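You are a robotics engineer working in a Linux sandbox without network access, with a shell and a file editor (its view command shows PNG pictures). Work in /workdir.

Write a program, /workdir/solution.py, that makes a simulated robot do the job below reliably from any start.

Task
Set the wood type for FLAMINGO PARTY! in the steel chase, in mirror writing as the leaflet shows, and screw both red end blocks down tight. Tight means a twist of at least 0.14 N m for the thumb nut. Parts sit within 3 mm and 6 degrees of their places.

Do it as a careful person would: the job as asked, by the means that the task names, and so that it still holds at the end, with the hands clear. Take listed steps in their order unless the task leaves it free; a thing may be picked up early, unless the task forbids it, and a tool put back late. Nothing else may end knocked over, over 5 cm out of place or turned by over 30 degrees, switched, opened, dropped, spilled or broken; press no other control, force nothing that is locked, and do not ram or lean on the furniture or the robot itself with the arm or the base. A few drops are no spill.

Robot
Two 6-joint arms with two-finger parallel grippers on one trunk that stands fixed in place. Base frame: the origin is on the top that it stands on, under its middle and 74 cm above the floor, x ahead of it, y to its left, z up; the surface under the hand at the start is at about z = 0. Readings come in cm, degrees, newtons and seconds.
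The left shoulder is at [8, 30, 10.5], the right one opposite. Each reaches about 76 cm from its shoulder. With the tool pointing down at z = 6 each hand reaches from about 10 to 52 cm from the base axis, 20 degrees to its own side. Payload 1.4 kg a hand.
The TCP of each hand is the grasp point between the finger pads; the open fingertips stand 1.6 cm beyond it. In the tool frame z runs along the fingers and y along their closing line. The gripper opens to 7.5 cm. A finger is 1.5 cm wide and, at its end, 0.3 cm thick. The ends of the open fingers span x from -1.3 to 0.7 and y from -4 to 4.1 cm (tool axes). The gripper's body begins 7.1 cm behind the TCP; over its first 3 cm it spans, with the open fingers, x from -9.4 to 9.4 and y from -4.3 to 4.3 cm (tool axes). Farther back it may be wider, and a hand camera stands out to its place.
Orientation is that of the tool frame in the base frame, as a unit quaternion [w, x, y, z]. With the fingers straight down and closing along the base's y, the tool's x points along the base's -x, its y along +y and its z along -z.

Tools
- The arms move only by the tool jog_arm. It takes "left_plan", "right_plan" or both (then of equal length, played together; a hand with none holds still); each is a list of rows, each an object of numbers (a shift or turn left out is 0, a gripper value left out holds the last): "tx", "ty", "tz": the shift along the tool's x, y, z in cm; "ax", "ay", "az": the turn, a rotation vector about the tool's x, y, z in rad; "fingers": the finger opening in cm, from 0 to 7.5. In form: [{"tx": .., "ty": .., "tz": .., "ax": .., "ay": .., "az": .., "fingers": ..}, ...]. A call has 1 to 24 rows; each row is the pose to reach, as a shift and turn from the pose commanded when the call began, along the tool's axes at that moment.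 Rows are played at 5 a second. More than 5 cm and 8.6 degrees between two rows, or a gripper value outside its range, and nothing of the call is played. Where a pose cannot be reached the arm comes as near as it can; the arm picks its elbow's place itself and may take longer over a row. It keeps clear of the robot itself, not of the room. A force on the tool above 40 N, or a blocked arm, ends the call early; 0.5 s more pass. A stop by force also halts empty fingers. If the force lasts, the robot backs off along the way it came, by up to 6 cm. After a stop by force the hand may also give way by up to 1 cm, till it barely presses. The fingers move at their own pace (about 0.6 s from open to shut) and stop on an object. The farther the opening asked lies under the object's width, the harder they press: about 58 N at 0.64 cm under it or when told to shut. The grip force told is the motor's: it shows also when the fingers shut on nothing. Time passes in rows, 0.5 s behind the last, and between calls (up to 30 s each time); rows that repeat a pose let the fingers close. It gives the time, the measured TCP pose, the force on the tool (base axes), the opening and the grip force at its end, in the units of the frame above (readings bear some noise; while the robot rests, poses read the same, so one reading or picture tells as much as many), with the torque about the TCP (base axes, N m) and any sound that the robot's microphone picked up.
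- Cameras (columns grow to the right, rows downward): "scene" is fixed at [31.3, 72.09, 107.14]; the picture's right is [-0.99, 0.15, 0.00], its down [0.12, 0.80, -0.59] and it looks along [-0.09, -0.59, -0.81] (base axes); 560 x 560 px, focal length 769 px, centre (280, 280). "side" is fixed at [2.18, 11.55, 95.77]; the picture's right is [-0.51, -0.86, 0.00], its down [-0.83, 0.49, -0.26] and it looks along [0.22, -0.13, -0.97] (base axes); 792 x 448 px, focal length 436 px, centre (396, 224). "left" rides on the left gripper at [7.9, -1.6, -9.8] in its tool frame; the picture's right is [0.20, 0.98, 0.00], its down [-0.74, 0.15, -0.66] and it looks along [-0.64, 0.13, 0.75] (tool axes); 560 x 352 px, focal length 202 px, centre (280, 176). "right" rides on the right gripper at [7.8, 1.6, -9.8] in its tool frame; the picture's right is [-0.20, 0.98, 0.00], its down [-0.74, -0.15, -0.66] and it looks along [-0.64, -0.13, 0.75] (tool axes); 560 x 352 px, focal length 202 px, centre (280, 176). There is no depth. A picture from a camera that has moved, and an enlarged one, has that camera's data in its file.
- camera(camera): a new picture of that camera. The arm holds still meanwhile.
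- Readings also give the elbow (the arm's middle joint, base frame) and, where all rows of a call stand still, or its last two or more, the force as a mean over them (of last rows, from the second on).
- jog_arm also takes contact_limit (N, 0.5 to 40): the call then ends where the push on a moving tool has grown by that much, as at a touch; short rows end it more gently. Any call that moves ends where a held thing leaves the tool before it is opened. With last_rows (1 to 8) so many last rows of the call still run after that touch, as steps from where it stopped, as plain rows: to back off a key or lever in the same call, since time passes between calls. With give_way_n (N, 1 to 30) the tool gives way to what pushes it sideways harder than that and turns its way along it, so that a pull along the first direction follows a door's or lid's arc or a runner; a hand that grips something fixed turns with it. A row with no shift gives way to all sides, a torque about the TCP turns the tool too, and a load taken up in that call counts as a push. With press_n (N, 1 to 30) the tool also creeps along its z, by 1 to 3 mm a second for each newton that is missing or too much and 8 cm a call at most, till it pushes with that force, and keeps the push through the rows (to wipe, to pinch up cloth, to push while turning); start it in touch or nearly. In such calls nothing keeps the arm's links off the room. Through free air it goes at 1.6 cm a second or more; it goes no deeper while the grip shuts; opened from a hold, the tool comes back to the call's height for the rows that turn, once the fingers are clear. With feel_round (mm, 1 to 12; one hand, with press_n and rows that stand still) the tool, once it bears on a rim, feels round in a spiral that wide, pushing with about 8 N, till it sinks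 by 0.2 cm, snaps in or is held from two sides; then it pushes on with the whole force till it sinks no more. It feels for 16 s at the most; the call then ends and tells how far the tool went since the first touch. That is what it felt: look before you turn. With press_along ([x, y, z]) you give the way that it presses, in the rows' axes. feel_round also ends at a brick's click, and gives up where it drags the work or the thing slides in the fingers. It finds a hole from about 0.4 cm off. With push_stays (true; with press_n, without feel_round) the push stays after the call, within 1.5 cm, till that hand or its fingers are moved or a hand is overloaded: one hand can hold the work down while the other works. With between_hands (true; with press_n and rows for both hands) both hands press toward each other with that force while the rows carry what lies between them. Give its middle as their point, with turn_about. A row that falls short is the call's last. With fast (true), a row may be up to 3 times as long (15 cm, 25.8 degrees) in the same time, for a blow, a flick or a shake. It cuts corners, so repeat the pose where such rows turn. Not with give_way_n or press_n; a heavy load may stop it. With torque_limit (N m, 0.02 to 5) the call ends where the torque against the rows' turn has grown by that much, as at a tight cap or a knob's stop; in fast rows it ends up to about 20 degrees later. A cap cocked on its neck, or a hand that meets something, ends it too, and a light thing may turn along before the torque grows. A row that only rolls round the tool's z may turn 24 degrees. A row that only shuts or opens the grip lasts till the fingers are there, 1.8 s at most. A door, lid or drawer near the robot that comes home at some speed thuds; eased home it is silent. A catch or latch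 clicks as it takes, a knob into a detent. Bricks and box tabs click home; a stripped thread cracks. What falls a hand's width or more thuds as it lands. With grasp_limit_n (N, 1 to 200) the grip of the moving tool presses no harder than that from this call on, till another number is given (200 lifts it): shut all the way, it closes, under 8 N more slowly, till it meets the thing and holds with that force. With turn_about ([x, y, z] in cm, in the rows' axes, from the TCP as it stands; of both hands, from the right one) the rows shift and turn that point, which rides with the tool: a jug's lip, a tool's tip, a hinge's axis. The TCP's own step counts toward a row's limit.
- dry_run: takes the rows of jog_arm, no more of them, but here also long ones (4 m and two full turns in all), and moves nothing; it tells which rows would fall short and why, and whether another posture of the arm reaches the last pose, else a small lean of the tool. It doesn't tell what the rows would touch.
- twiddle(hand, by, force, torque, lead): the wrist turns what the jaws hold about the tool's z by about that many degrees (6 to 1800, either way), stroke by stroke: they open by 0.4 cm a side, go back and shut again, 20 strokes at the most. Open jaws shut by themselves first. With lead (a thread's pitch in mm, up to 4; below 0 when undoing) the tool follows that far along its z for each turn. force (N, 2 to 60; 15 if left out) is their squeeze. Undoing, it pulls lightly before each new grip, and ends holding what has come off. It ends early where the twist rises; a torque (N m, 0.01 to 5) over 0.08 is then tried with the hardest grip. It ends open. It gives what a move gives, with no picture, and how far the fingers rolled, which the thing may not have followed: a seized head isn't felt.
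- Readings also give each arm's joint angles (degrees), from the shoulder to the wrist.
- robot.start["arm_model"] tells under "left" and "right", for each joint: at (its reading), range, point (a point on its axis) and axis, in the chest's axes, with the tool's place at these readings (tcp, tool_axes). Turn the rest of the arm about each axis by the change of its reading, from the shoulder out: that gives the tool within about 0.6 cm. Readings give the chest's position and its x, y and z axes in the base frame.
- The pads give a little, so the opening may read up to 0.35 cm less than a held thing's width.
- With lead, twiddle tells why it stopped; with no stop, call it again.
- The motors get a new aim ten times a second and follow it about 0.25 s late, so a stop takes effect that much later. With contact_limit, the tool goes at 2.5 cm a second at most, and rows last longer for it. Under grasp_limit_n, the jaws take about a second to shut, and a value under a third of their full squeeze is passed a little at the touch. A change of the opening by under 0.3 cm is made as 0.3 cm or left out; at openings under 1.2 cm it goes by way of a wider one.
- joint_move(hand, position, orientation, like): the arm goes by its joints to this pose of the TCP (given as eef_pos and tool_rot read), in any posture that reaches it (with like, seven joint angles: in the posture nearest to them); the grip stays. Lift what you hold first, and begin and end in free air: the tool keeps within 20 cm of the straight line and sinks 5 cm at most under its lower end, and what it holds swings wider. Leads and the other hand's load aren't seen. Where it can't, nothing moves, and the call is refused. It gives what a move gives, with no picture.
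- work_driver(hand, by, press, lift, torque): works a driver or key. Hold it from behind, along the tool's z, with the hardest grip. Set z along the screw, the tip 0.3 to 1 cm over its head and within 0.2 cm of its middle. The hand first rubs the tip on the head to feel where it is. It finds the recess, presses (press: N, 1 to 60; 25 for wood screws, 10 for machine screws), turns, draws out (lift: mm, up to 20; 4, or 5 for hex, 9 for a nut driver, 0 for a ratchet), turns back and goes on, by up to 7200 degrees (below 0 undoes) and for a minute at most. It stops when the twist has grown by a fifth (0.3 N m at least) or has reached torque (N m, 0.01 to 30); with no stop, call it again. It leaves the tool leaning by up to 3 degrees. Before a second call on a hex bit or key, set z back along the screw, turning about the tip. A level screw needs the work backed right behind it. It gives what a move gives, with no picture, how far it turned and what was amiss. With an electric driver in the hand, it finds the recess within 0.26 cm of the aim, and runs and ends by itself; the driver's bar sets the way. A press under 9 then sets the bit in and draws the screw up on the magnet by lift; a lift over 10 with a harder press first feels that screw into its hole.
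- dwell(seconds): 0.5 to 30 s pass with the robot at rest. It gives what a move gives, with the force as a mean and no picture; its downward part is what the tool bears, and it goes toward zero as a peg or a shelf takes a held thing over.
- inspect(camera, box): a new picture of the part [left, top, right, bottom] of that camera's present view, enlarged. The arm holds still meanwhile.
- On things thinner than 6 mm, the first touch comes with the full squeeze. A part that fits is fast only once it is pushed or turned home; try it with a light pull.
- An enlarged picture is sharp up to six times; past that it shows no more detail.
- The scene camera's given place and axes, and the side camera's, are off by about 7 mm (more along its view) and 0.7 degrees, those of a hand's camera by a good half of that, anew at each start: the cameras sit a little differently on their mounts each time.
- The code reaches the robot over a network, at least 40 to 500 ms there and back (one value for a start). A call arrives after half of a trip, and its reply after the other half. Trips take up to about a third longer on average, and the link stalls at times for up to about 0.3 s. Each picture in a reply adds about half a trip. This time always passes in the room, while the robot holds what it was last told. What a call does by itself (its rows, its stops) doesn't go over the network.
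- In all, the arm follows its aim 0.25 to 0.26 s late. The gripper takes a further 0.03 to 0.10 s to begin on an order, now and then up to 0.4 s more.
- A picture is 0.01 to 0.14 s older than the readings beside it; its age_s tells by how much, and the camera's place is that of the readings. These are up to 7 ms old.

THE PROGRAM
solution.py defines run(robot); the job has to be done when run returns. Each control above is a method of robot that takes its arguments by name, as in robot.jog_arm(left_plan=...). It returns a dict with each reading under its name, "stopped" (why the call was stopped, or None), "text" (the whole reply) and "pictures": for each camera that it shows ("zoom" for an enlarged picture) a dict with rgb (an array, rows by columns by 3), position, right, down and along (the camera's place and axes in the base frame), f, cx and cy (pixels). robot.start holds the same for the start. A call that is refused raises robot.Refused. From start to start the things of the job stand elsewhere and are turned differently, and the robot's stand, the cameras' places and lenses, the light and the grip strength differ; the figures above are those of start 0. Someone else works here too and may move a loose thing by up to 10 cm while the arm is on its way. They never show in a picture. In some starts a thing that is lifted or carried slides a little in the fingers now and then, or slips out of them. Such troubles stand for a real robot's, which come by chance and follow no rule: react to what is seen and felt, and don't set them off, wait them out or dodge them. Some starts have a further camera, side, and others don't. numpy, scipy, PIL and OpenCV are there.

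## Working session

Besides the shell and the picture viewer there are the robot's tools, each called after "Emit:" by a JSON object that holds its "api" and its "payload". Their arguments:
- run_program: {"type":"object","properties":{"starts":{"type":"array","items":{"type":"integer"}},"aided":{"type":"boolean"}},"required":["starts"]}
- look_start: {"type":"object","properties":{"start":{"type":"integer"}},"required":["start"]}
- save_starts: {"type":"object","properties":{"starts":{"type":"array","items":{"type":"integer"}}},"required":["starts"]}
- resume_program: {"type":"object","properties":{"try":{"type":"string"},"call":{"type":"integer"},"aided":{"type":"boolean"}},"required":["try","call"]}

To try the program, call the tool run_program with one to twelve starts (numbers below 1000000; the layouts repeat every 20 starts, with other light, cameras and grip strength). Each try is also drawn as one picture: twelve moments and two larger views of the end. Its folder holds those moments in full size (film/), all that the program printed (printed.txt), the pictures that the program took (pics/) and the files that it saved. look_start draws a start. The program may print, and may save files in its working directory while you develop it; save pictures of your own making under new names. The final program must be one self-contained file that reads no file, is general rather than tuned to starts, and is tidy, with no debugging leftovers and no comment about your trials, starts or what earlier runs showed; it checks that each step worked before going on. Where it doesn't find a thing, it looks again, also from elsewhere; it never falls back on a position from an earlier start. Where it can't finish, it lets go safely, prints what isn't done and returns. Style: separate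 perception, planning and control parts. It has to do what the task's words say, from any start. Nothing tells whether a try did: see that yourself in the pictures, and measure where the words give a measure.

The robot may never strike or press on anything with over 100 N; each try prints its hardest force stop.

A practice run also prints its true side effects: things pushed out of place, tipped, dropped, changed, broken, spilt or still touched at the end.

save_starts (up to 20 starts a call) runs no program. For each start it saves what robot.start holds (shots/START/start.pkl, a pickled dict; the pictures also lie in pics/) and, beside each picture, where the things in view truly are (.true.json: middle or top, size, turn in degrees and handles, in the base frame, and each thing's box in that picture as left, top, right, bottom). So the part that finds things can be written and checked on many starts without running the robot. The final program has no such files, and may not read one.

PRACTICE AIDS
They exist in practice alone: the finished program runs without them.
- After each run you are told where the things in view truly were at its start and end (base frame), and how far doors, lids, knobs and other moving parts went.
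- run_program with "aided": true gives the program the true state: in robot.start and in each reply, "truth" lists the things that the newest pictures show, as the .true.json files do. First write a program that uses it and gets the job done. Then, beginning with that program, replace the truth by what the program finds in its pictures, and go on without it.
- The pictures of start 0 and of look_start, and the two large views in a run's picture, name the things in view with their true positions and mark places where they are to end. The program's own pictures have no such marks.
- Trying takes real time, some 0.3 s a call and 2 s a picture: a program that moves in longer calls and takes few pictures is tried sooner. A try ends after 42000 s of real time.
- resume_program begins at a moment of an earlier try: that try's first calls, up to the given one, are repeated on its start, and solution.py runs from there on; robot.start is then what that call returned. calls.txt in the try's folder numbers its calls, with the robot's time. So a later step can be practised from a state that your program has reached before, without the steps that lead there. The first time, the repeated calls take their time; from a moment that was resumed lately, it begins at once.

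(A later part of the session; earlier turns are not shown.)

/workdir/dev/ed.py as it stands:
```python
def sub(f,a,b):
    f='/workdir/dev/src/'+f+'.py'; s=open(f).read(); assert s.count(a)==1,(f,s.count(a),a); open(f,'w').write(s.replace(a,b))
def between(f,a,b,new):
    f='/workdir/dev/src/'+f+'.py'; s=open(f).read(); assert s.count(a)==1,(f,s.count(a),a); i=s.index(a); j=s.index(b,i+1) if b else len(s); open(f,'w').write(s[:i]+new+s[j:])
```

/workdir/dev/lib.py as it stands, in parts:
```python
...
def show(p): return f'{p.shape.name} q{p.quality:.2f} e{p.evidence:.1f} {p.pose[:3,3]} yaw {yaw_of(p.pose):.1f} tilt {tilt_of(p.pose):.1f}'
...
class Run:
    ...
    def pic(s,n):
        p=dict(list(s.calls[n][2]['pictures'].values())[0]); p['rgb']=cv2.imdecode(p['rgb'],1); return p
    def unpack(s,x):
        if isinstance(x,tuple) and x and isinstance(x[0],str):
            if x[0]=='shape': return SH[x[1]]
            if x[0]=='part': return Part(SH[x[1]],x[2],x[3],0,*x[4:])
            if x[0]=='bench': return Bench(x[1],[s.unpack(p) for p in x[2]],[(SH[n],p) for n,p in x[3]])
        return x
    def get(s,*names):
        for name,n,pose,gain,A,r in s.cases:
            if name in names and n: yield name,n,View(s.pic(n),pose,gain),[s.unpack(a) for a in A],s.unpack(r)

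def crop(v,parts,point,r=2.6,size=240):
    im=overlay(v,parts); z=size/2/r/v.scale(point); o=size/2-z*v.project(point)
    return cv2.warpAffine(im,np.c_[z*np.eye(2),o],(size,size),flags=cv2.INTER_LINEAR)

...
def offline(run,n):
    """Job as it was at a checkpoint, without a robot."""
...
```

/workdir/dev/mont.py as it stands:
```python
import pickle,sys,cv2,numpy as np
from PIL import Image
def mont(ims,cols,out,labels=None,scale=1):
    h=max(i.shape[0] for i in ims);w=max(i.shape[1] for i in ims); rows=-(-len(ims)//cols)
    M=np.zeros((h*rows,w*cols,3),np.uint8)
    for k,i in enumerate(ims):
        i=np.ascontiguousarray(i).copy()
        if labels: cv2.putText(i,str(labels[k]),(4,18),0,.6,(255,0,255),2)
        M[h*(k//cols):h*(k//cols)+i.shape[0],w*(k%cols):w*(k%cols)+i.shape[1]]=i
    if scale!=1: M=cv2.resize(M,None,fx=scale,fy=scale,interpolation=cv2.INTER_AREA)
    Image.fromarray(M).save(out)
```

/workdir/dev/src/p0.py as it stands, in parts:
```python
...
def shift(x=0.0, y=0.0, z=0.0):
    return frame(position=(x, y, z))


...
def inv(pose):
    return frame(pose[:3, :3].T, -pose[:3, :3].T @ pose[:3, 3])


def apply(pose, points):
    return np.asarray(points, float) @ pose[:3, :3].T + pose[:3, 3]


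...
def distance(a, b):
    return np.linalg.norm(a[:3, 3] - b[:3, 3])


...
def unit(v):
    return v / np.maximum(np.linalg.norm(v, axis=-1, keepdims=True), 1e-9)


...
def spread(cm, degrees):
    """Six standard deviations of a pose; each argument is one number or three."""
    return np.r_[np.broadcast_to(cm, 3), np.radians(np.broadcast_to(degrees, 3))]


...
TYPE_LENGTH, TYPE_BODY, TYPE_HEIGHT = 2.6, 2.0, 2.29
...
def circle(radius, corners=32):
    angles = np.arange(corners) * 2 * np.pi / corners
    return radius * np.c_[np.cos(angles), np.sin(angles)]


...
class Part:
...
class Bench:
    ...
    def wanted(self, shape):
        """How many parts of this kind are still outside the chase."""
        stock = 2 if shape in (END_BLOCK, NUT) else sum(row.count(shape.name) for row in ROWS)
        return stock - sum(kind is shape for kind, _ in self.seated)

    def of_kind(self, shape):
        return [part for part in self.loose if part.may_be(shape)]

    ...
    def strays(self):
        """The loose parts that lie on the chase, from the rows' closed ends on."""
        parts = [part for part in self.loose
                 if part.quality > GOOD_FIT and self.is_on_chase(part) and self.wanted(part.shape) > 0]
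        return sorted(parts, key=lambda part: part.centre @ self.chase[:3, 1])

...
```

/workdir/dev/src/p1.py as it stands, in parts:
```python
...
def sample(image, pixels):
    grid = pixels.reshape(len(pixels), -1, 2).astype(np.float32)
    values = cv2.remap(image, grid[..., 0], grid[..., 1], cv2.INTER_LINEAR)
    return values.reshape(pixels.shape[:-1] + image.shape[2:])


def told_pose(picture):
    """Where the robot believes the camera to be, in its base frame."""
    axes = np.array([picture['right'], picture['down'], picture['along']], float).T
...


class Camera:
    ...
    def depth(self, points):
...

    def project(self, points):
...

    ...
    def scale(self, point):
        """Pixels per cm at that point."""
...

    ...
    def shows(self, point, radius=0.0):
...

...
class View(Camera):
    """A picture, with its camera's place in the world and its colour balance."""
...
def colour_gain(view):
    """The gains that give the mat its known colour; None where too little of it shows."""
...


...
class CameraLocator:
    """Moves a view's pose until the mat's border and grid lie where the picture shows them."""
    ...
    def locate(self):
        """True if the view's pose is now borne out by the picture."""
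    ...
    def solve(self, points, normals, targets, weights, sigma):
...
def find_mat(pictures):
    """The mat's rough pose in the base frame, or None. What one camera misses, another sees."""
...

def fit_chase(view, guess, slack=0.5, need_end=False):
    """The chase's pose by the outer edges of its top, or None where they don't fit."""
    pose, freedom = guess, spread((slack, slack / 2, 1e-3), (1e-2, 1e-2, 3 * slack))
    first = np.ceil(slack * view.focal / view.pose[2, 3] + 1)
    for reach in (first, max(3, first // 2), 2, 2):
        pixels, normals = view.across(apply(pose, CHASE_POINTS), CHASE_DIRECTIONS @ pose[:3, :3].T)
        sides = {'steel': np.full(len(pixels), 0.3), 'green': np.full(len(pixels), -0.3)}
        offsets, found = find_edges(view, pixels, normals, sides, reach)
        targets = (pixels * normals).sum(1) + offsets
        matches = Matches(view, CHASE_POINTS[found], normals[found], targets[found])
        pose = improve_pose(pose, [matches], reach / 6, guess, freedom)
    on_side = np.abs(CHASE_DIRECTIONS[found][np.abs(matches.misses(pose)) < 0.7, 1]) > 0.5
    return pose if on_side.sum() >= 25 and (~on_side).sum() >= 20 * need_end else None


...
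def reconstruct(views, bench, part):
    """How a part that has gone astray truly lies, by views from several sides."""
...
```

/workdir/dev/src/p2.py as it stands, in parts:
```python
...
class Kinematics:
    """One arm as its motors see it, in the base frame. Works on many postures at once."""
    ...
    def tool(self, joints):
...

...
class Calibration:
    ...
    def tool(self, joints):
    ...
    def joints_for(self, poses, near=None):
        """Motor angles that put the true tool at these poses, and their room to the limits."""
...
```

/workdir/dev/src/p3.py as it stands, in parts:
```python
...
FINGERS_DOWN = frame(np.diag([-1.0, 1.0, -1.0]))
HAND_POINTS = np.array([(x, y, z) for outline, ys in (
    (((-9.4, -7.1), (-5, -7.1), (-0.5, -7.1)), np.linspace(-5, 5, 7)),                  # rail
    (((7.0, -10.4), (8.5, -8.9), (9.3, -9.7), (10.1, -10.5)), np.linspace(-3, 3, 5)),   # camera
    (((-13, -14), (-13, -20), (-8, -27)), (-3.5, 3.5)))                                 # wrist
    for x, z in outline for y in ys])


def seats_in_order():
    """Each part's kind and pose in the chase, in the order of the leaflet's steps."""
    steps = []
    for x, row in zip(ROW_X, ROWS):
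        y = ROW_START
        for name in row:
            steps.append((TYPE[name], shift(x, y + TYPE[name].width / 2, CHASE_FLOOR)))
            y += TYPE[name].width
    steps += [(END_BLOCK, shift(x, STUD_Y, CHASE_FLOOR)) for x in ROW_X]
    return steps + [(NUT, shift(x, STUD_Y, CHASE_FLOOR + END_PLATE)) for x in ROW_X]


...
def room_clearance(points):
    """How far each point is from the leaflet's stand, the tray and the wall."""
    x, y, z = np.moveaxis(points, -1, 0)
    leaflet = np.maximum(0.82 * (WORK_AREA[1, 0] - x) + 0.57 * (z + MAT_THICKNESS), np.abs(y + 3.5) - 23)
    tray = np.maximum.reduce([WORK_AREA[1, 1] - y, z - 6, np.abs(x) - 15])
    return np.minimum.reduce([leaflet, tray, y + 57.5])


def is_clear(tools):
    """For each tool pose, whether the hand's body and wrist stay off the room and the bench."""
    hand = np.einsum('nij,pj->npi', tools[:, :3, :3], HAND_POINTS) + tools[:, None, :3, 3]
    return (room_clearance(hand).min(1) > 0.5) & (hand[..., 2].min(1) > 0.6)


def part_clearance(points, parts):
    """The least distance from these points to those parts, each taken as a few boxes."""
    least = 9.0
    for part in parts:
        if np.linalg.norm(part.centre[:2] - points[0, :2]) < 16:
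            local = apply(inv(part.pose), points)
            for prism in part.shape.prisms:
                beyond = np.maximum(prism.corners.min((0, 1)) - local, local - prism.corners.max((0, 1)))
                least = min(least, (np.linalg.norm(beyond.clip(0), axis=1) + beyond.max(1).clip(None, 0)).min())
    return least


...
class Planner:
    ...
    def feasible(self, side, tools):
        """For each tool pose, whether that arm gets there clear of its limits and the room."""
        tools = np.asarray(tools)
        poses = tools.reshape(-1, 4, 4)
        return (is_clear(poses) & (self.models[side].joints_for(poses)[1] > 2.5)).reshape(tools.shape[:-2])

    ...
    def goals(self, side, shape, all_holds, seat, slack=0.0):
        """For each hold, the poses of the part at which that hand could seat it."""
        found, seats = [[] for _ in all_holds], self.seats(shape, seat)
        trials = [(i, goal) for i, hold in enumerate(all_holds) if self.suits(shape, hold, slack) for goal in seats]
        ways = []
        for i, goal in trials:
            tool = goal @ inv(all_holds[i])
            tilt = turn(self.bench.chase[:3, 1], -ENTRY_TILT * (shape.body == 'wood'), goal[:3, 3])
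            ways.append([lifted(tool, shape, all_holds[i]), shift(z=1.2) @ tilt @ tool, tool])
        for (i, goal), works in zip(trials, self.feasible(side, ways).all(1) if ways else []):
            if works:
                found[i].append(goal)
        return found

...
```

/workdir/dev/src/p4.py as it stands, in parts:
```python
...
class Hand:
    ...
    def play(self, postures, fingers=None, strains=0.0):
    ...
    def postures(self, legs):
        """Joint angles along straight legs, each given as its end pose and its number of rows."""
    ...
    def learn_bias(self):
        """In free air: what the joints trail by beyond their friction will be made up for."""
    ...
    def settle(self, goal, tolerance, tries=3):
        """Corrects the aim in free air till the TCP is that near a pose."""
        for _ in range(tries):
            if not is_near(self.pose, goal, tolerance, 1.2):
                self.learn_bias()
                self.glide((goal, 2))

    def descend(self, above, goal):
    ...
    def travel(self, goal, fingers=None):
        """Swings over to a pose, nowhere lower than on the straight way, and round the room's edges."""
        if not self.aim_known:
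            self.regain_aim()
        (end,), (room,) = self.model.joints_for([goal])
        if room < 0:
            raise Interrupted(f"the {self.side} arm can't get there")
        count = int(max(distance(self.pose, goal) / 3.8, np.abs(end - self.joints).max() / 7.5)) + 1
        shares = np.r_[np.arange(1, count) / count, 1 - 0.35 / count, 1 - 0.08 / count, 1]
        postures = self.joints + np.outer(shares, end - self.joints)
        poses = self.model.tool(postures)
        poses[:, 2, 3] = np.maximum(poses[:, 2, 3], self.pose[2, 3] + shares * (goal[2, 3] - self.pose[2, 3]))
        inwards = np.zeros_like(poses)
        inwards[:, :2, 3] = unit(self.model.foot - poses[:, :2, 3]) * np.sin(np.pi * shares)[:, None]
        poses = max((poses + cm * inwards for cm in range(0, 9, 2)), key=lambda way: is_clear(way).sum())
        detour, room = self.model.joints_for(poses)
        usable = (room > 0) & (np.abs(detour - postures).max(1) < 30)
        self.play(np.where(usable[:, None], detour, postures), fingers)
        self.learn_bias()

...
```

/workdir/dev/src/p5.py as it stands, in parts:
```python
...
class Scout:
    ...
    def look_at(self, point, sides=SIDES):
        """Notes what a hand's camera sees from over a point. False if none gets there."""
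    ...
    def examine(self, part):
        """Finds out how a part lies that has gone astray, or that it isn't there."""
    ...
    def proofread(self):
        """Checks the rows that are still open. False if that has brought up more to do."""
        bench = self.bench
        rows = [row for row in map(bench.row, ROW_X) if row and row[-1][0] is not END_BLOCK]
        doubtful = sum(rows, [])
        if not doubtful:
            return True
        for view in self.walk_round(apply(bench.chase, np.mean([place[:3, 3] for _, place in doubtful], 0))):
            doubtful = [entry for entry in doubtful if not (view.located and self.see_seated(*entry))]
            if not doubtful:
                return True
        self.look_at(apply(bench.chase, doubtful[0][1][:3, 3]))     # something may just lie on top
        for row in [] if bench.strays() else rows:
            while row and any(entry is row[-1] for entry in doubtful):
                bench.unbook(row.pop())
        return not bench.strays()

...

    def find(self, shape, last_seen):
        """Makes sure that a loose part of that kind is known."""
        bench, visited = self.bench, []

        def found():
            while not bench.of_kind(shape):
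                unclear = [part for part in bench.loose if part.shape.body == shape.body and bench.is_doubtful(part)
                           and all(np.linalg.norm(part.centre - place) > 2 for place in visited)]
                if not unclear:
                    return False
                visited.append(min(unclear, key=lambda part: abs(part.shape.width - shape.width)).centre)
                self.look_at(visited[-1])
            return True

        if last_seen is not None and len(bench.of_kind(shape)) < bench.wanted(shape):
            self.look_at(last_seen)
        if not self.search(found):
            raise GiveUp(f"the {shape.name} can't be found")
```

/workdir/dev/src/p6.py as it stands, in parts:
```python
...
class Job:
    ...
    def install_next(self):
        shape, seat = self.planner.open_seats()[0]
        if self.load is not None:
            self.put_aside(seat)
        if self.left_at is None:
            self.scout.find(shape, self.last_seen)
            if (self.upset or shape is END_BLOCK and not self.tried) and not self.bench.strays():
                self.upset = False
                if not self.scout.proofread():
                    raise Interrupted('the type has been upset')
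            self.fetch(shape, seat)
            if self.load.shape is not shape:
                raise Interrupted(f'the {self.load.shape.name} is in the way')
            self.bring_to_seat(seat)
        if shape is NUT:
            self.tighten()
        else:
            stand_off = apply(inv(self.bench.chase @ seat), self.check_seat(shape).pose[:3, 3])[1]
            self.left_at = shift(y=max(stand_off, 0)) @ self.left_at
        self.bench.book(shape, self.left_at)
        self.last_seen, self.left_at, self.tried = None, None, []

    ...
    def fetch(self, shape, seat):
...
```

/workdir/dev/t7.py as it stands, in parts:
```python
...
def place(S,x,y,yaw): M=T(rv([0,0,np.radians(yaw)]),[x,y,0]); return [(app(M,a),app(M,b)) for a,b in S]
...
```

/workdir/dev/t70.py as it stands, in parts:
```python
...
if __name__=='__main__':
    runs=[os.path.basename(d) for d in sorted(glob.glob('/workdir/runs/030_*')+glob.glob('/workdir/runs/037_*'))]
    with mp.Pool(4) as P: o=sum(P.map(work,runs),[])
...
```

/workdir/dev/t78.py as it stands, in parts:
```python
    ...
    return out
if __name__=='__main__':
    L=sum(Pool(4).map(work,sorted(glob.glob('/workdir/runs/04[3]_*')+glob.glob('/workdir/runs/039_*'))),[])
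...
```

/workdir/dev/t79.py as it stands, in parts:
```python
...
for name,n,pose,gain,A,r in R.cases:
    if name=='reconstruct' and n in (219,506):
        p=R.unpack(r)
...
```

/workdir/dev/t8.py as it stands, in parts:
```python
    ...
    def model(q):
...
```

View /tmp/v.png

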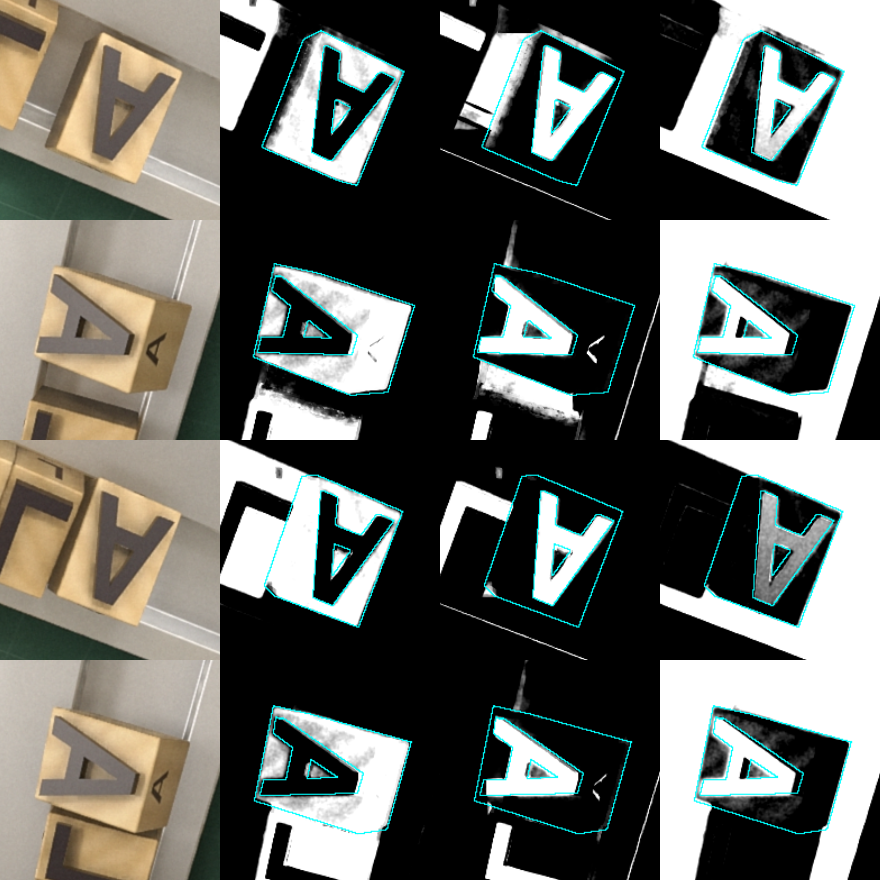

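```bash
cd /workdir/dev; cat > t80.py <<'E'
from lib import *
import multiprocessing as mp
def work(r):
    R=Run(r); out=[]
    for name,n,pose,gain,A,res in R.cases:
        if name=='reconstruct' and R.unpack(res).quality<0.85:
            views=[View(R.pic(k),p,g) for k,p,g in A[0]]; b=R.unpack(A[1]); p=R.unpack(A[2]); old=R.unpack(res)
            new=reconstruct(views,b,p)
            im=np.hstack([crop(v,[new],new.centre,3,150) for v in (views*3)[:3]]); cv2.putText(im,f'{r[-12:]} {n} {new.shape.name} {new.quality:.2f}',(3,14),0,0.5,(255,0,255),1)
            out.append((r[-12:],n,show(old),show(new),new.quality,im))
    return out
if __name__=='__main__':
    cv2.setNumThreads(1)
    L=sum(mp.Pool(2).map(work,sorted(glob.glob('/workdir/runs/043_*')+glob.glob('/workdir/runs/037_*')+glob.glob('/workdir/runs/034_*'))),[])
    for l in L: print(*l[:2],l[2][:22],'=>',l[3])
    ims=[l[5] for l in sorted(L,key=lambda l:l[4]) if l[4]<0.8][:24]
    while len(ims)%3: ims.append(ims[0]*0)
    cv2.imwrite('/tmp/v.png',np.vstack([np.hstack(ims[i:i+3]) for i in range(0,len(ims),3)])[...,::-1])
E
time OMP_NUM_THREADS=1 python t80.py
```

```text
/034_start20 180 L q0.83 e0.0 [-1.56 -6 => L q0.83 e4.4 [-1.55 -6.09  1.11] yaw -18.9 tilt 27.8
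/034_start20 525 P q0.83 e0.0 [-6.34  4 => P q0.83 e6.0 [-6.34  4.73  1.34] yaw -0.0 tilt 0.5
/034_start22 411 flamingo q0.82 e0.0 [- => flamingo q0.82 e5.9 [-4.93 -3.81  2.58] yaw 15.5 tilt 90.2
/034_start22 503 P q0.81 e0.0 [-6.59  3 => P q0.81 e5.6 [-6.59  3.38  1.7 ] yaw -3.8 tilt 90.2
/034_start22 710 R q0.78 e0.0 [-7.06  4 => R q0.80 e6.2 [-7.06  4.81  1.05] yaw -7.6 tilt 29.9
/034_start22 785 T q0.81 e0.0 [-6.98  0 => T q0.83 e5.7 [-6.98  0.73  1.07] yaw 7.4 tilt 31.8
/034_start25 606 P q0.75 e0.0 [-6.78  7 => P q0.76 e5.5 [-6.78  7.32  1.11] yaw -0.7 tilt 33.0
/034_start29 743 balloon q0.81 e0.0 [-6 => balloon q0.81 e6.6 [-6.96 11.25  0.81] yaw 8.2 tilt 90.1
/034_start31 545 A q0.83 e0.0 [ 3.52 11 => A q0.83 e5.6 [ 3.52 11.38  1.3 ] yaw -0.7 tilt 90.3
/034_start31 558 O q0.84 e0.0 [-1.29  5 => O q0.84 e5.9 [-1.29  5.78  1.62] yaw 178.7 tilt 71.3
/034_start31 600 A q0.82 e0.0 [ 3.52 11 => A q0.82 e5.5 [ 3.52 11.38  1.3 ] yaw -0.5 tilt 90.3
/034_start31 617 A q0.76 e0.0 [ 3.52 11 => A q0.76 e5.0 [ 3.52 11.37  1.29] yaw -0.8 tilt 90.1
/034_start31 690 A q0.79 e0.0 [ 3.52 11 => A q0.79 e5.1 [ 3.52 11.37  1.29] yaw -0.8 tilt 90.3
/034_start31 724 A q0.81 e0.0 [ 3.52 11 => A q0.81 e5.4 [ 3.52 11.37  1.3 ] yaw -0.7 tilt 90.2
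/034_start31 801 P q0.84 e0.0 [-5.61  2 => P q0.84 e5.8 [-5.61  2.69  1.35] yaw 2.3 tilt 0.3
/034_start38 66 F q0.83 e0.0 [-2.51 -9 => F q0.83 e4.9 [-2.51 -9.29  1.36] yaw 0.9 tilt 1.9
/034_start38 123 L q0.73 e0.0 [-1.97 -5 => L q0.79 e4.7 [-1.97 -5.12  0.91] yaw 11.0 tilt 22.5
/034_start38 860 end block q-0.03 e0.0  => end block q-0.03 e-4.0 [4.49 2.45 0.6 ] yaw -59.6 tilt 61.2
/037_start26 403 G q0.83 e0.0 [ 4.55 -6 => G q0.83 e6.7 [ 4.55 -6.54  3.53] yaw 51.3 tilt 177.7
/037_start26 439 G q0.83 e0.0 [ 4.21 -6 => G q0.83 e6.8 [ 4.21 -6.14  2.28] yaw 118.7 tilt 179.9
/037_start26 452 G q0.84 e0.0 [ 4.45 -6 => G q0.84 e6.5 [ 4.45 -6.53  3.56] yaw -123.4 tilt 170.2
/037_start26 487 G q0.74 e0.0 [ 4.16 -6 => G q0.74 e5.9 [ 4.16 -6.02  2.28] yaw -11.7 tilt 180.0
/037_start26 572 G q0.68 e0.0 [ 4.68 -6 => G q0.68 e5.5 [ 4.68 -6.15  2.27] yaw -168.4 tilt 179.8
/037_start26 608 G q0.67 e0.0 [ 4.66 -6 => G q0.67 e5.4 [ 4.66 -6.14  2.27] yaw -19.0 tilt 179.9
/037_start27 470 flamingo q0.84 e0.0 [- => flamingo q0.86 e5.9 [-5.46 -4.99  1.33] yaw 12.5 tilt 0.5
/037_start32 245 A q0.85 e0.0 [ 7.69 14 => A q0.85 e5.6 [ 7.69 14.56  1.28] yaw 150.6 tilt 90.2
/037_start32 364 A q0.83 e0.0 [ 7.7  14 => A q0.83 e5.4 [ 7.7  14.55  1.28] yaw 150.7 tilt 90.1
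/037_start32 398 A q0.77 e0.0 [ 8.68 17 => A q0.77 e5.2 [ 8.68 17.21  1.28] yaw 60.4 tilt 90.3
/037_start33 616 balloon q0.84 e0.0 [-7 => balloon q0.84 e5.7 [-7.19  6.29  0.99] yaw 6.8 tilt 27.4
043_start120 431 P q0.85 e0.0 [-6.54  3 => P q0.85 e6.1 [-6.54  3.61  1.14] yaw 0.5 tilt 39.5
043_start121 707 Y q0.85 e0.0 [-6.64  5 => Y q0.85 e6.5 [-6.64  5.06  1.17] yaw 0.2 tilt 37.7
043_start123 109 L q0.83 e0.0 [-2.73 -5 => L q0.83 e4.8 [-2.73 -5.92  1.68] yaw -91.2 tilt 90.5
043_start124 886 Y q0.83 e0.0 [-6.7   4 => Y q0.83 e6.3 [-6.69  4.09  1.15] yaw 0.7 tilt 36.2
043_start130 219 A q0.35 e0.0 [-1.76 -4 => A q0.75 e5.6 [-1.76 -4.18  0.96] yaw -0.8 tilt 25.8
043_start130 338 A q0.66 e0.0 [-2.08 -4 => A q0.78 e5.6 [-2.07 -4.55  0.87] yaw -0.1 tilt 21.7
043_start130 506 A q0.45 e0.0 [-1.98 -4 => A q0.81 e4.8 [-1.97 -4.95  0.87] yaw -0.0 tilt 21.1
043_start130 570 A q0.83 e0.0 [-1.21 -4 => A q0.83 e5.9 [-1.21 -4.28  1.49] yaw 2.3 tilt 59.8
043_start130 822 P q0.83 e0.0 [-6.42  4 => P q0.84 e6.0 [-6.42  4.    1.24] yaw -0.1 tilt 41.4
043_start130 1384 thumb nut q0.08 e0.0 [ => thumb nut q0.08 e0.1 [-5.29  3.44  3.17] yaw 109.7 tilt 61.1
043_start132 445 P q0.84 e0.0 [-6.7  -0 => P q0.84 e6.2 [-6.7  -0.03  1.53] yaw 0.2 tilt 62.1
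043_start132 772 end block q0.85 e0.0 [ => end block q0.85 e8.1 [0.01 5.94 1.3 ] yaw 0.0 tilt 90.0
043_start135 64 F q0.77 e0.0 [-2.29 -8 => F q0.78 e4.4 [-2.32 -8.24  0.46] yaw 0.1 tilt 0.4
043_start135 416 P q0.76 e0.0 [-6.73 -4 => P q0.76 e4.9 [-6.73 -4.28  1.59] yaw -0.1 tilt 71.4
043_start135 611 R q0.79 e0.0 [-7.05 -2 => R q0.85 e5.0 [-7.05 -2.27  1.03] yaw -5.0 tilt 29.4
real	3m45.537s
user	7m2.249s
sys	0m1.384s
```

View /tmp/v.png

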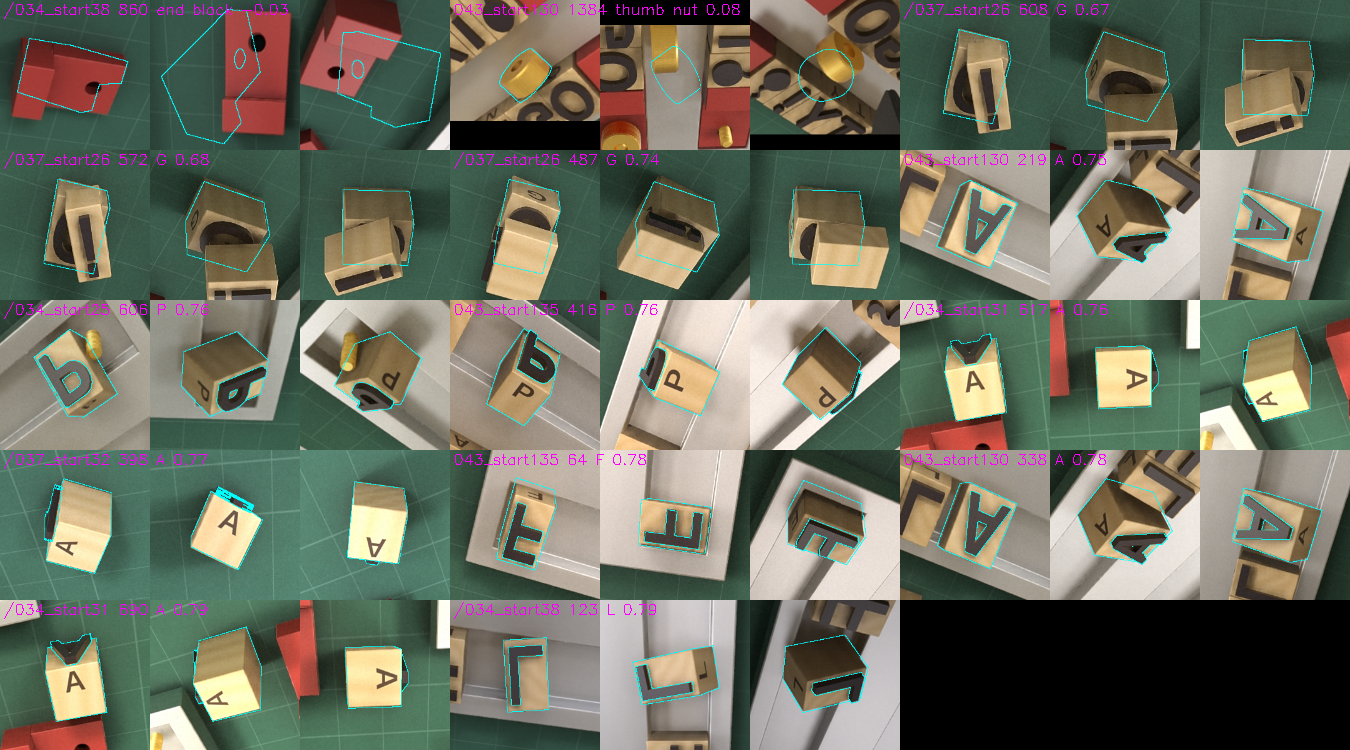

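```bash
cd /workdir/dev; python - <<'E'
from ed import *
between('p3',"HAND_POINTS = np.array","\n\ndef seats_in_order",'''HAND_POINTS = np.array([(x, y, z) for outline, ys in (
    (((-9.4, -7.1), (-5, -7.1), (-0.5, -7.1)), np.linspace(-5, 5, 7)),                  # rail
    (((7.0, -10.4), (8.5, -8.9), (9.3, -9.7), (10.1, -10.5)), np.linspace(-3, 3, 5)),   # camera
    (((-7.5, -19.5), (-1.5, -19.5)), (-3, 3)))                                          # motor
    for x, z in outline for y in ys])
WRIST_POINTS = np.array([(x, y, z) for x, z in ((-13, -14), (-13, -20), (-8, -27), (0, -27)) for y in (-3.5, 3.5)])
WRIST_STRAIGHT = (90, 0)    # the last two joints' angles at which those points hold in the tool's frame
''')
sub('p3',"np.abs(y + 3.5) - 23)","np.abs(y) - 31)")
between('p3',"def is_clear(tools):","\n\ndef part_clearance",'''def is_clear(model, postures):
    """For each posture of an arm, whether the hand's body and wrist stay off the room and the bench."""
    straight = np.c_[postures[:, :4], np.tile(WRIST_STRAIGHT, (len(postures), 1))]
    hand = np.hstack([np.einsum('nij,pj->npi', tools[:, :3, :3], points) + tools[:, None, :3, 3]
                      for tools, points in ((model.tool(postures), HAND_POINTS), (model.tool(straight), WRIST_POINTS))])
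    return (room_clearance(hand).min(1) > 0.5) & (hand[..., 2].min(1) > 0.6)
''')
sub('p3',"""        poses = tools.reshape(-1, 4, 4)
        return (is_clear(poses) & (self.models[side].joints_for(poses)[1] > 2.5)).reshape(tools.shape[:-2])""",
"""        postures, room = self.models[side].joints_for(tools.reshape(-1, 4, 4))
        return (is_clear(self.models[side], postures) & (room > 2.5)).reshape(tools.shape[:-2])""")
between('p4',"        poses = max((poses + cm * inwards","        self.learn_bias()\n\n    def rise",'''        ways = []
        for cm in range(0, 9, 2):
            detour, room = self.model.joints_for(poses + cm * inwards)
            usable = (room > 0) & (np.abs(detour - postures).max(1) < 30)
            ways.append(np.where(usable[:, None], detour, postures))
        self.play(max(ways, key=lambda way: is_clear(self.model, way).sum()), fingers)
''')
sub('p5',"""        self.look_at(apply(bench.chase, doubtful[0][1][:3, 3]))     # something may just lie on top
""","""        shape, place = doubtful[0]      # something may just lie on top of it
        self.look_at(apply(bench.chase, place[:3, 3]))
        if not bench.strays():
            self.examine(Part(shape, bench.chase @ shift(z=TYPE_HEIGHT) @ place, certain=False))
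""")
sub('p5',"    def find(self, shape, last_seen):","    def find(self, shape):")
sub('p5',"""        if last_seen is not None and len(bench.of_kind(shape)) < bench.wanted(shape):
            self.look_at(last_seen)
""","")
sub('p6',"""            self.scout.find(shape, self.last_seen)
            if (self.upset""","""            if self.last_seen is not None and len(self.bench.of_kind(shape)) < self.bench.wanted(shape):
                self.scout.look_at(self.last_seen)
            if (self.upset""")
sub('p6',"""            self.fetch(shape, seat)
            if self.load.shape""","""            self.scout.find(shape)
            self.fetch(shape, seat)
            if self.load.shape""")
E
cat > t81.py <<'E'
from lib import *
ims=[]
for s,cam in ((12,'side'),(12,'scene'),(5,'scene'),(7,'scene'),(17,'scene'),(9,'scene'),(2,'side'),(13,'side'),(16,'side'),(8,'side'),(4,'side'),(11,'side')):
    st=pickle.load(open(f'/workdir/shots/{s}/start.pkl','rb')); P=st['pictures']
    if cam not in P: cam='scene'
    v=View(P[cam],told_pose(P[cam])); side='left' if s in (2,11) else 'right'
    T=Kinematics(st,side).home_tool; c=apply(T,[-3,0,-13]); z=350/44/v.scale(c); o=175-z*v.project(c)
    im=cv2.warpAffine(np.uint8(P[cam]['rgb']),np.c_[z*np.eye(2),o],(350,350))
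    for pts,col in ((HAND_POINTS,(0,255,255)),(WRIST_POINTS,(255,0,255)),(np.array([[0,3.9,1.6],[0,-3.9,1.6]]),(255,0,0))):
        for u in v.project(apply(T,pts))*z+o: cv2.circle(im,(int(u[0]),int(u[1])),2,col,-1)
    ims.append(im)
cv2.imwrite('/tmp/v.png',np.vstack([np.hstack(ims[i:i+4]) for i in range(0,12,4)])[...,::-1])
E
python t81.py
```

```text
(no output)
```

View /tmp/v.png

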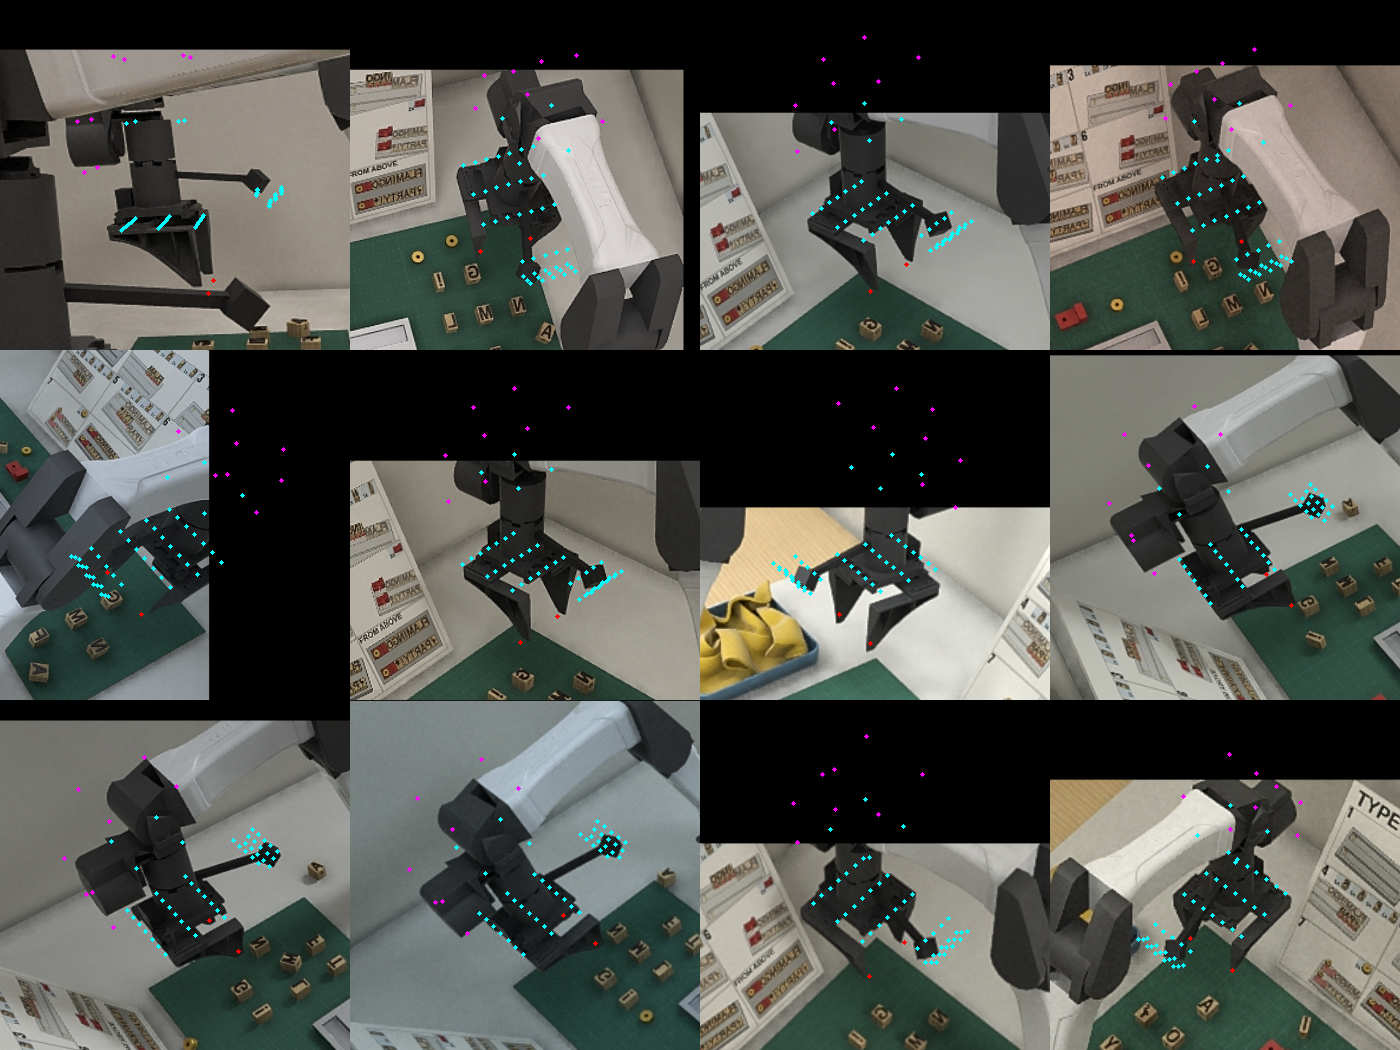

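```bash
cd /workdir/dev; cat > t82.py <<'E'
from lib import *
import multiprocessing as mp
def clear(model,q):
    s=np.r_[q[:4],90,0]; W=apply(model.tool(s),WRIST_POINTS); H=apply(model.tool(q),HAND_POINTS)
    cw,ch=room_clearance(W),room_clearance(H)
    return cw.min(),ch.min(),W[cw.argmin()],H[ch.argmin()]
def work(r):
    R=Run(r); j,_=offline(r,10**6); out=[]
    for n,c in enumerate(R.calls):
        if not c or c[0]!='jog_arm': continue
        side='left' if 'left_plan' in c[1] else 'right'
        q=np.array(c[2][side+'_joint angles'],float)[Kinematics.JOINTS]; a=clear(j.arms.hands[side].model,q)
        lean=[k for k in c[2] if 'leant' in k or 'struck' in k or 'touched' in k or 'rammed' in k]
        if min(a[:2])<0.0 or lean: out.append(f'{r[-12:]} {n} {side} w{a[0]:.1f} h{a[1]:.1f} {a[2]} {a[3]} {lean}')
    return out
if __name__=='__main__':
    for o in mp.Pool(2).map(work,sorted(glob.glob('/workdir/runs/043_*')+glob.glob('/workdir/runs/039_*')+glob.glob('/workdir/runs/037_*')+glob.glob('/workdir/runs/034_*'))):
        if o: print('\n'.join(o))
E
python t82.py; grep -l "leant" /workdir/runs/*/trace.txt /workdir/runs/*/calls.txt 2>/dev/null
```

```text
/034_start22 333 left w-0.0 h0.2 [24.54 25.39 10.46] [20.84 24.62  5.51] []
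/034_start22 336 left w-1.6 h-1.5 [24.59 24.72  7.86] [20.82 24.65  2.55] []
/034_start22 337 left w-1.5 h-1.5 [24.59 24.89  7.93] [20.82 24.81  2.62] []
/034_start22 338 left w-1.5 h-1.5 [24.58 24.8   7.93] [20.81 24.73  2.62] []
/034_start22 532 left w-0.2 h0.3 [24.83 29.81 10.59] [20.64 22.53  5.45] []
/034_start22 535 left w-1.6 h-1.3 [24.73 29.15  8.02] [20.51 22.39  2.54] []
/034_start22 536 left w-1.5 h-1.2 [24.73 29.14  8.1 ] [20.53 22.37  2.62] []
/034_start22 537 left w-1.5 h-1.2 [24.73 29.14  8.1 ] [20.53 22.37  2.62] []
/037_start19 935 left w2.3 h-0.2 [25.74 26.31 16.32] [23.95 22.96  9.26] []
/037_start19 936 left w2.3 h-0.3 [25.76 26.31 16.33] [23.98 22.96  9.27] []
039_start119 544 left w2.0 h-0.5 [25.88 26.1  15.99] [24.03 22.56  8.95] []
039_start119 545 left w2.0 h-0.4 [25.87 26.1  16.02] [24.   22.52  8.98] []
043_start135 355 left w1.3 h2.1 [23.77 30.17 11.74] [18.53 24.4   5.51] ['the left forearm leant on something, up to 6 N']
043_start135 358 left w0.7 h1.3 [24.18 30.06 11.33] [19.13 24.25  4.98] ['the left forearm leant on something, up to 13 N']
043_start135 365 left w-0.6 h0.2 [24.02 30.4   8.78] [18.83 24.5   2.59] ['the left forearm leant on something, up to 19 N']
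043_start135 366 left w-0.5 h0.3 [23.97 30.41  8.82] [18.74 24.54  2.65] ['the left forearm leant on something, up to 4 N']
043_start135 367 left w-0.5 h0.2 [23.99 30.41  8.83] [18.77 24.53  2.66] []
/workdir/runs/024_start12/trace.txt
/workdir/runs/028_start13/trace.txt
/workdir/runs/043_start135/trace.txt
```

```bash
cd /workdir/dev; grep -h leant /workdir/runs/024_start12/trace.txt /workdir/runs/028_start13/trace.txt | cut -c1-250; cat > t83.py <<'E'
from lib import *
R=Run('043_start135'); ims=[]; last=None
up=np.array([0.57,0,0.82])
for name,n,v,A,r in R.get('fit_chase'):
    if v.shows(np.array([19,24,3.]),2) and (last is None or distance(last,v.pose)>6):
        last=v.pose; im=np.uint8(v.rgb).copy()
        for y in range(-30,31,5):
            a=np.array([16.8,y,-0.6]); P=[p for p in np.linspace(a,a+up*20,21) if v.depth(p)>3]
            if len(P)>1: cv2.polylines(im,[np.int32(v.project(P))],False,(255,0,255) if y!=20 else (255,0,0),1)
        for h in (0,10,20):
            a=np.array([16.8,-30,-0.6])+h*up; P=[p for p in np.linspace(a,a+Y*60,31) if v.depth(p)>3]
            if len(P)>1: cv2.polylines(im,[np.int32(v.project(P))],False,(255,0,255),1)
        cv2.putText(im,f'{n} {v.pose[:3,3]}',(5,20),0,0.6,(0,0,255),2); ims.append(im)
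print(len(ims)); ims=ims[::max(1,len(ims)//6)][:6]
cv2.imwrite('/tmp/v.png',np.vstack([np.hstack(ims[i:i+2]) for i in range(0,len(ims)//2*2,2)])[...,::-1])
E
python t83.py
```

```text
#934 t1353   ! jog_arm None {'left hand out of reach, approached as far as the arm can': 'row 21 (row 21: the arm would meet the other arm; short by 0.4 cm and 0.0 degrees)', 'the right upper arm leant on something, up to 4 N': ''}
#736 t1010   ! jog_arm stopped in row 6 (right hand): the arm was blocked; the commanded pose is now the measured one {'the right forearm leant on something, up to 18 N': '', 'stops so far': 1}
#815 t1134   ! jog_arm stopped in row 7 (right hand): the arm was blocked; the commanded pose is now the measured one {'the right forearm leant on something, up to 33 N': '', 'stops so far': 2}
69
```

View /tmp/v.png

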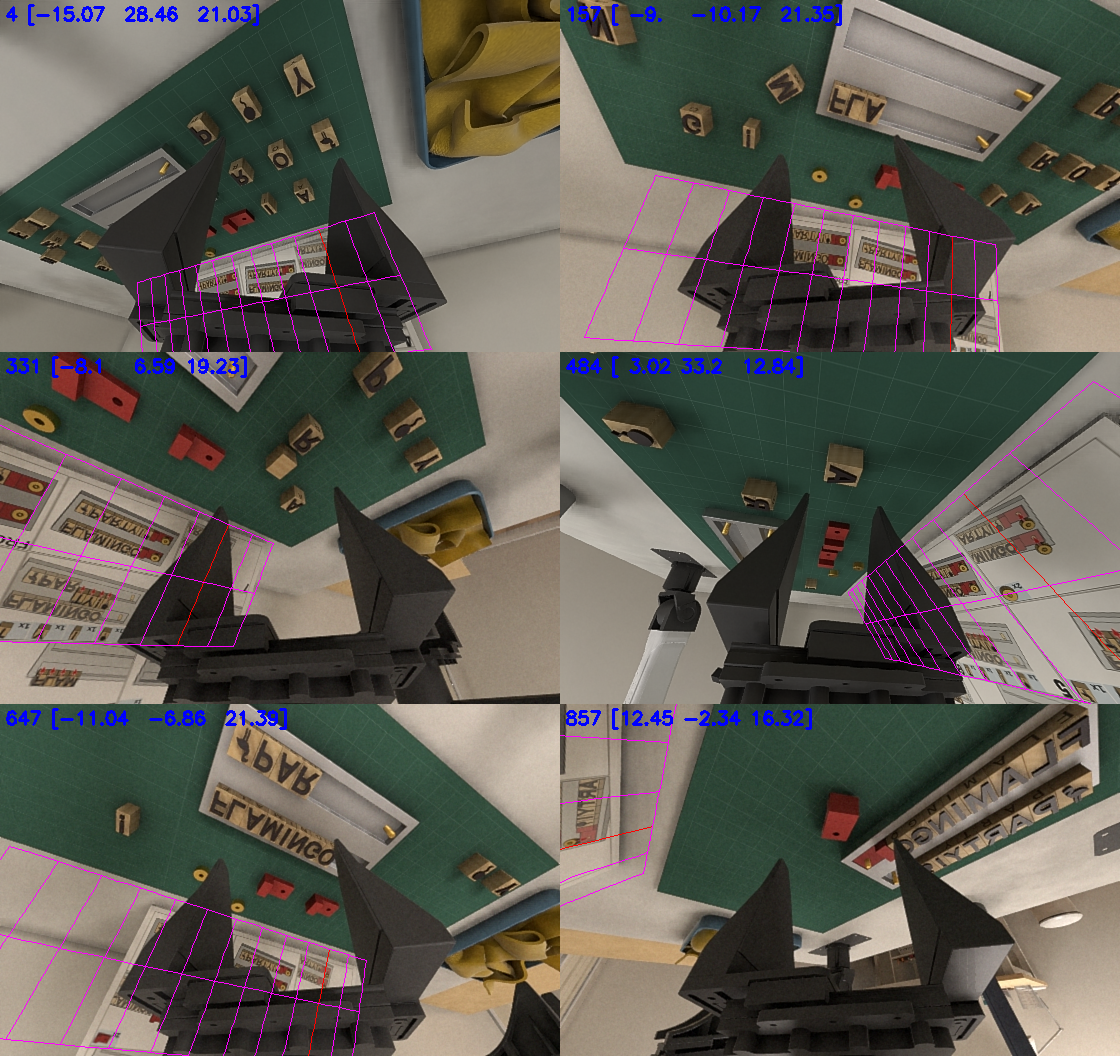

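```bash
cd /workdir/dev; cat > t84.py <<'E'
from lib import *
from scipy.optimize import least_squares
# fit the leaflet's plane by matching features between the two fixed cameras of each layout
sift=cv2.SIFT_create(contrastThreshold=0.02)
def located(P,cam,mat):
    v=View(P[cam],inv(mat)@told_pose(P[cam])); g=colour_gain(v); v.gain=1.0 if g is None else g
    v.located=CameraLocator(v,np.diag(spread(1.5,1.0)**2)).locate(); return v
def warp(v,x0,ang,k=14):
    s,y=np.meshgrid(np.arange(36,-2,-1/k),np.arange(36,-36,-1/k),indexing='ij')
    pts=np.dstack([x0+s*np.sin(ang),y,-0.6+s*np.cos(ang)])
    return np.uint8(sample(v.rgb,v.project(pts).clip(-9,9999))),pts
rows=[]
for s in range(20):
    st=pickle.load(open(f'/workdir/shots/{s}/start.pkl','rb')); P=st['pictures']
    if 'side' not in P: continue
    mat=find_mat(P.values()); V=[located(P,c,mat) for c in ('scene','side')]
    W=[warp(v,18,np.radians(30)) for v in V]
    F=[sift.detectAndCompute(cv2.cvtColor(w[0],cv2.COLOR_RGB2GRAY),None) for w in W]
    M=[m for m,n in cv2.BFMatcher().knnMatch(F[0][1],F[1][1],2) if m.distance<0.8*n.distance and np.linalg.norm(np.subtract(F[0][0][m.queryIdx].pt,F[1][0][m.trainIdx].pt))<60]
    Q=[]
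    for m in M:
        rays=[]
        for v,w,kp in zip(V,W,(F[0][0][m.queryIdx],F[1][0][m.trainIdx])):
            p=w[1][int(kp.pt[1]+.5),int(kp.pt[0]+.5)]; rays.append((v.pose[:3,3],unit(p-v.pose[:3,3])))
        A=sum(np.eye(3)-np.outer(d,d) for o,d in rays); b=sum((np.eye(3)-np.outer(d,d))@o for o,d in rays); q=np.linalg.solve(A,b)
        if np.linalg.norm(np.cross(q-rays[0][0],rays[0][1]))<0.3: Q.append(q)
    Q=np.array(Q)
    if len(Q)<12: print(s,'few',len(Q),[v.located for v in V]); continue
    r=least_squares(lambda p:Q[:,0]-p[0]-p[1]*Q[:,1]-p[2]*(Q[:,2]+0.6),[18,0,0.5],loss='cauchy',f_scale=0.2)
    print(s,len(Q),[v.located for v in V],'x0 %.1f yaw %.1f lean %.1f'%(r.x[0],np.degrees(r.x[1]),np.degrees(np.arctan(r.x[2]))),np.median(abs(r.fun)).round(2),Q[:,1].min().round(1),Q[:,1].max().round(1))
E
python t84.py
```

```text
0 187 [np.True_, np.True_] x0 17.4 yaw -3.0 lean 30.1 0.04 -23.2 27.6
1 67 [np.True_, np.True_] x0 17.2 yaw 0.2 lean 30.3 0.04 -13.8 26.3
2 108 [np.True_, np.True_] x0 17.8 yaw 2.4 lean 29.9 0.02 -10.9 16.3
3 31 [np.True_, np.True_] x0 16.7 yaw 1.0 lean 29.5 0.04 -21.7 12.5
4 19 [np.True_, np.False_] x0 21.5 yaw -11.2 lean 32.8 0.97 -2.1 18.6
5 255 [np.True_, np.True_] x0 19.0 yaw -0.1 lean 30.1 0.05 -20.2 19.6
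6 142 [np.True_, np.True_] x0 17.6 yaw -1.3 lean 29.9 0.05 -23.6 16.1
7 234 [np.True_, np.True_] x0 17.0 yaw 1.1 lean 30.0 0.04 -21.7 18.4
8 222 [np.True_, np.True_] x0 18.1 yaw -0.2 lean 30.1 0.03 -22.0 15.4
9 158 [np.True_, np.False_] x0 19.1 yaw -0.3 lean 29.3 0.06 -20.3 19.6
10 232 [np.True_, np.True_] x0 17.1 yaw 0.6 lean 29.9 0.06 -17.8 20.3
11 216 [np.True_, np.True_] x0 17.9 yaw -3.1 lean 29.9 0.05 -20.5 8.9
12 56 [np.True_, np.True_] x0 17.6 yaw -2.1 lean 29.9 0.01 -1.8 21.2
13 249 [np.True_, np.True_] x0 17.8 yaw 2.1 lean 30.1 0.02 -19.9 17.9
14 241 [np.True_, np.True_] x0 17.5 yaw -2.2 lean 30.0 0.04 -18.4 21.7
15 147 [np.True_, np.True_] x0 18.0 yaw -2.8 lean 30.0 0.05 -5.5 25.3
16 242 [np.True_, np.True_] x0 18.4 yaw 1.2 lean 30.0 0.03 -28.6 10.7
17 192 [np.True_, np.True_] x0 18.2 yaw -1.8 lean 30.0 0.02 -5.0 24.8
18 183 [np.True_, np.True_] x0 18.3 yaw -1.9 lean 30.0 0.04 -21.9 17.6
19 299 [np.True_, np.True_] x0 18.0 yaw 1.2 lean 30.0 0.03 -19.4 20.3
```

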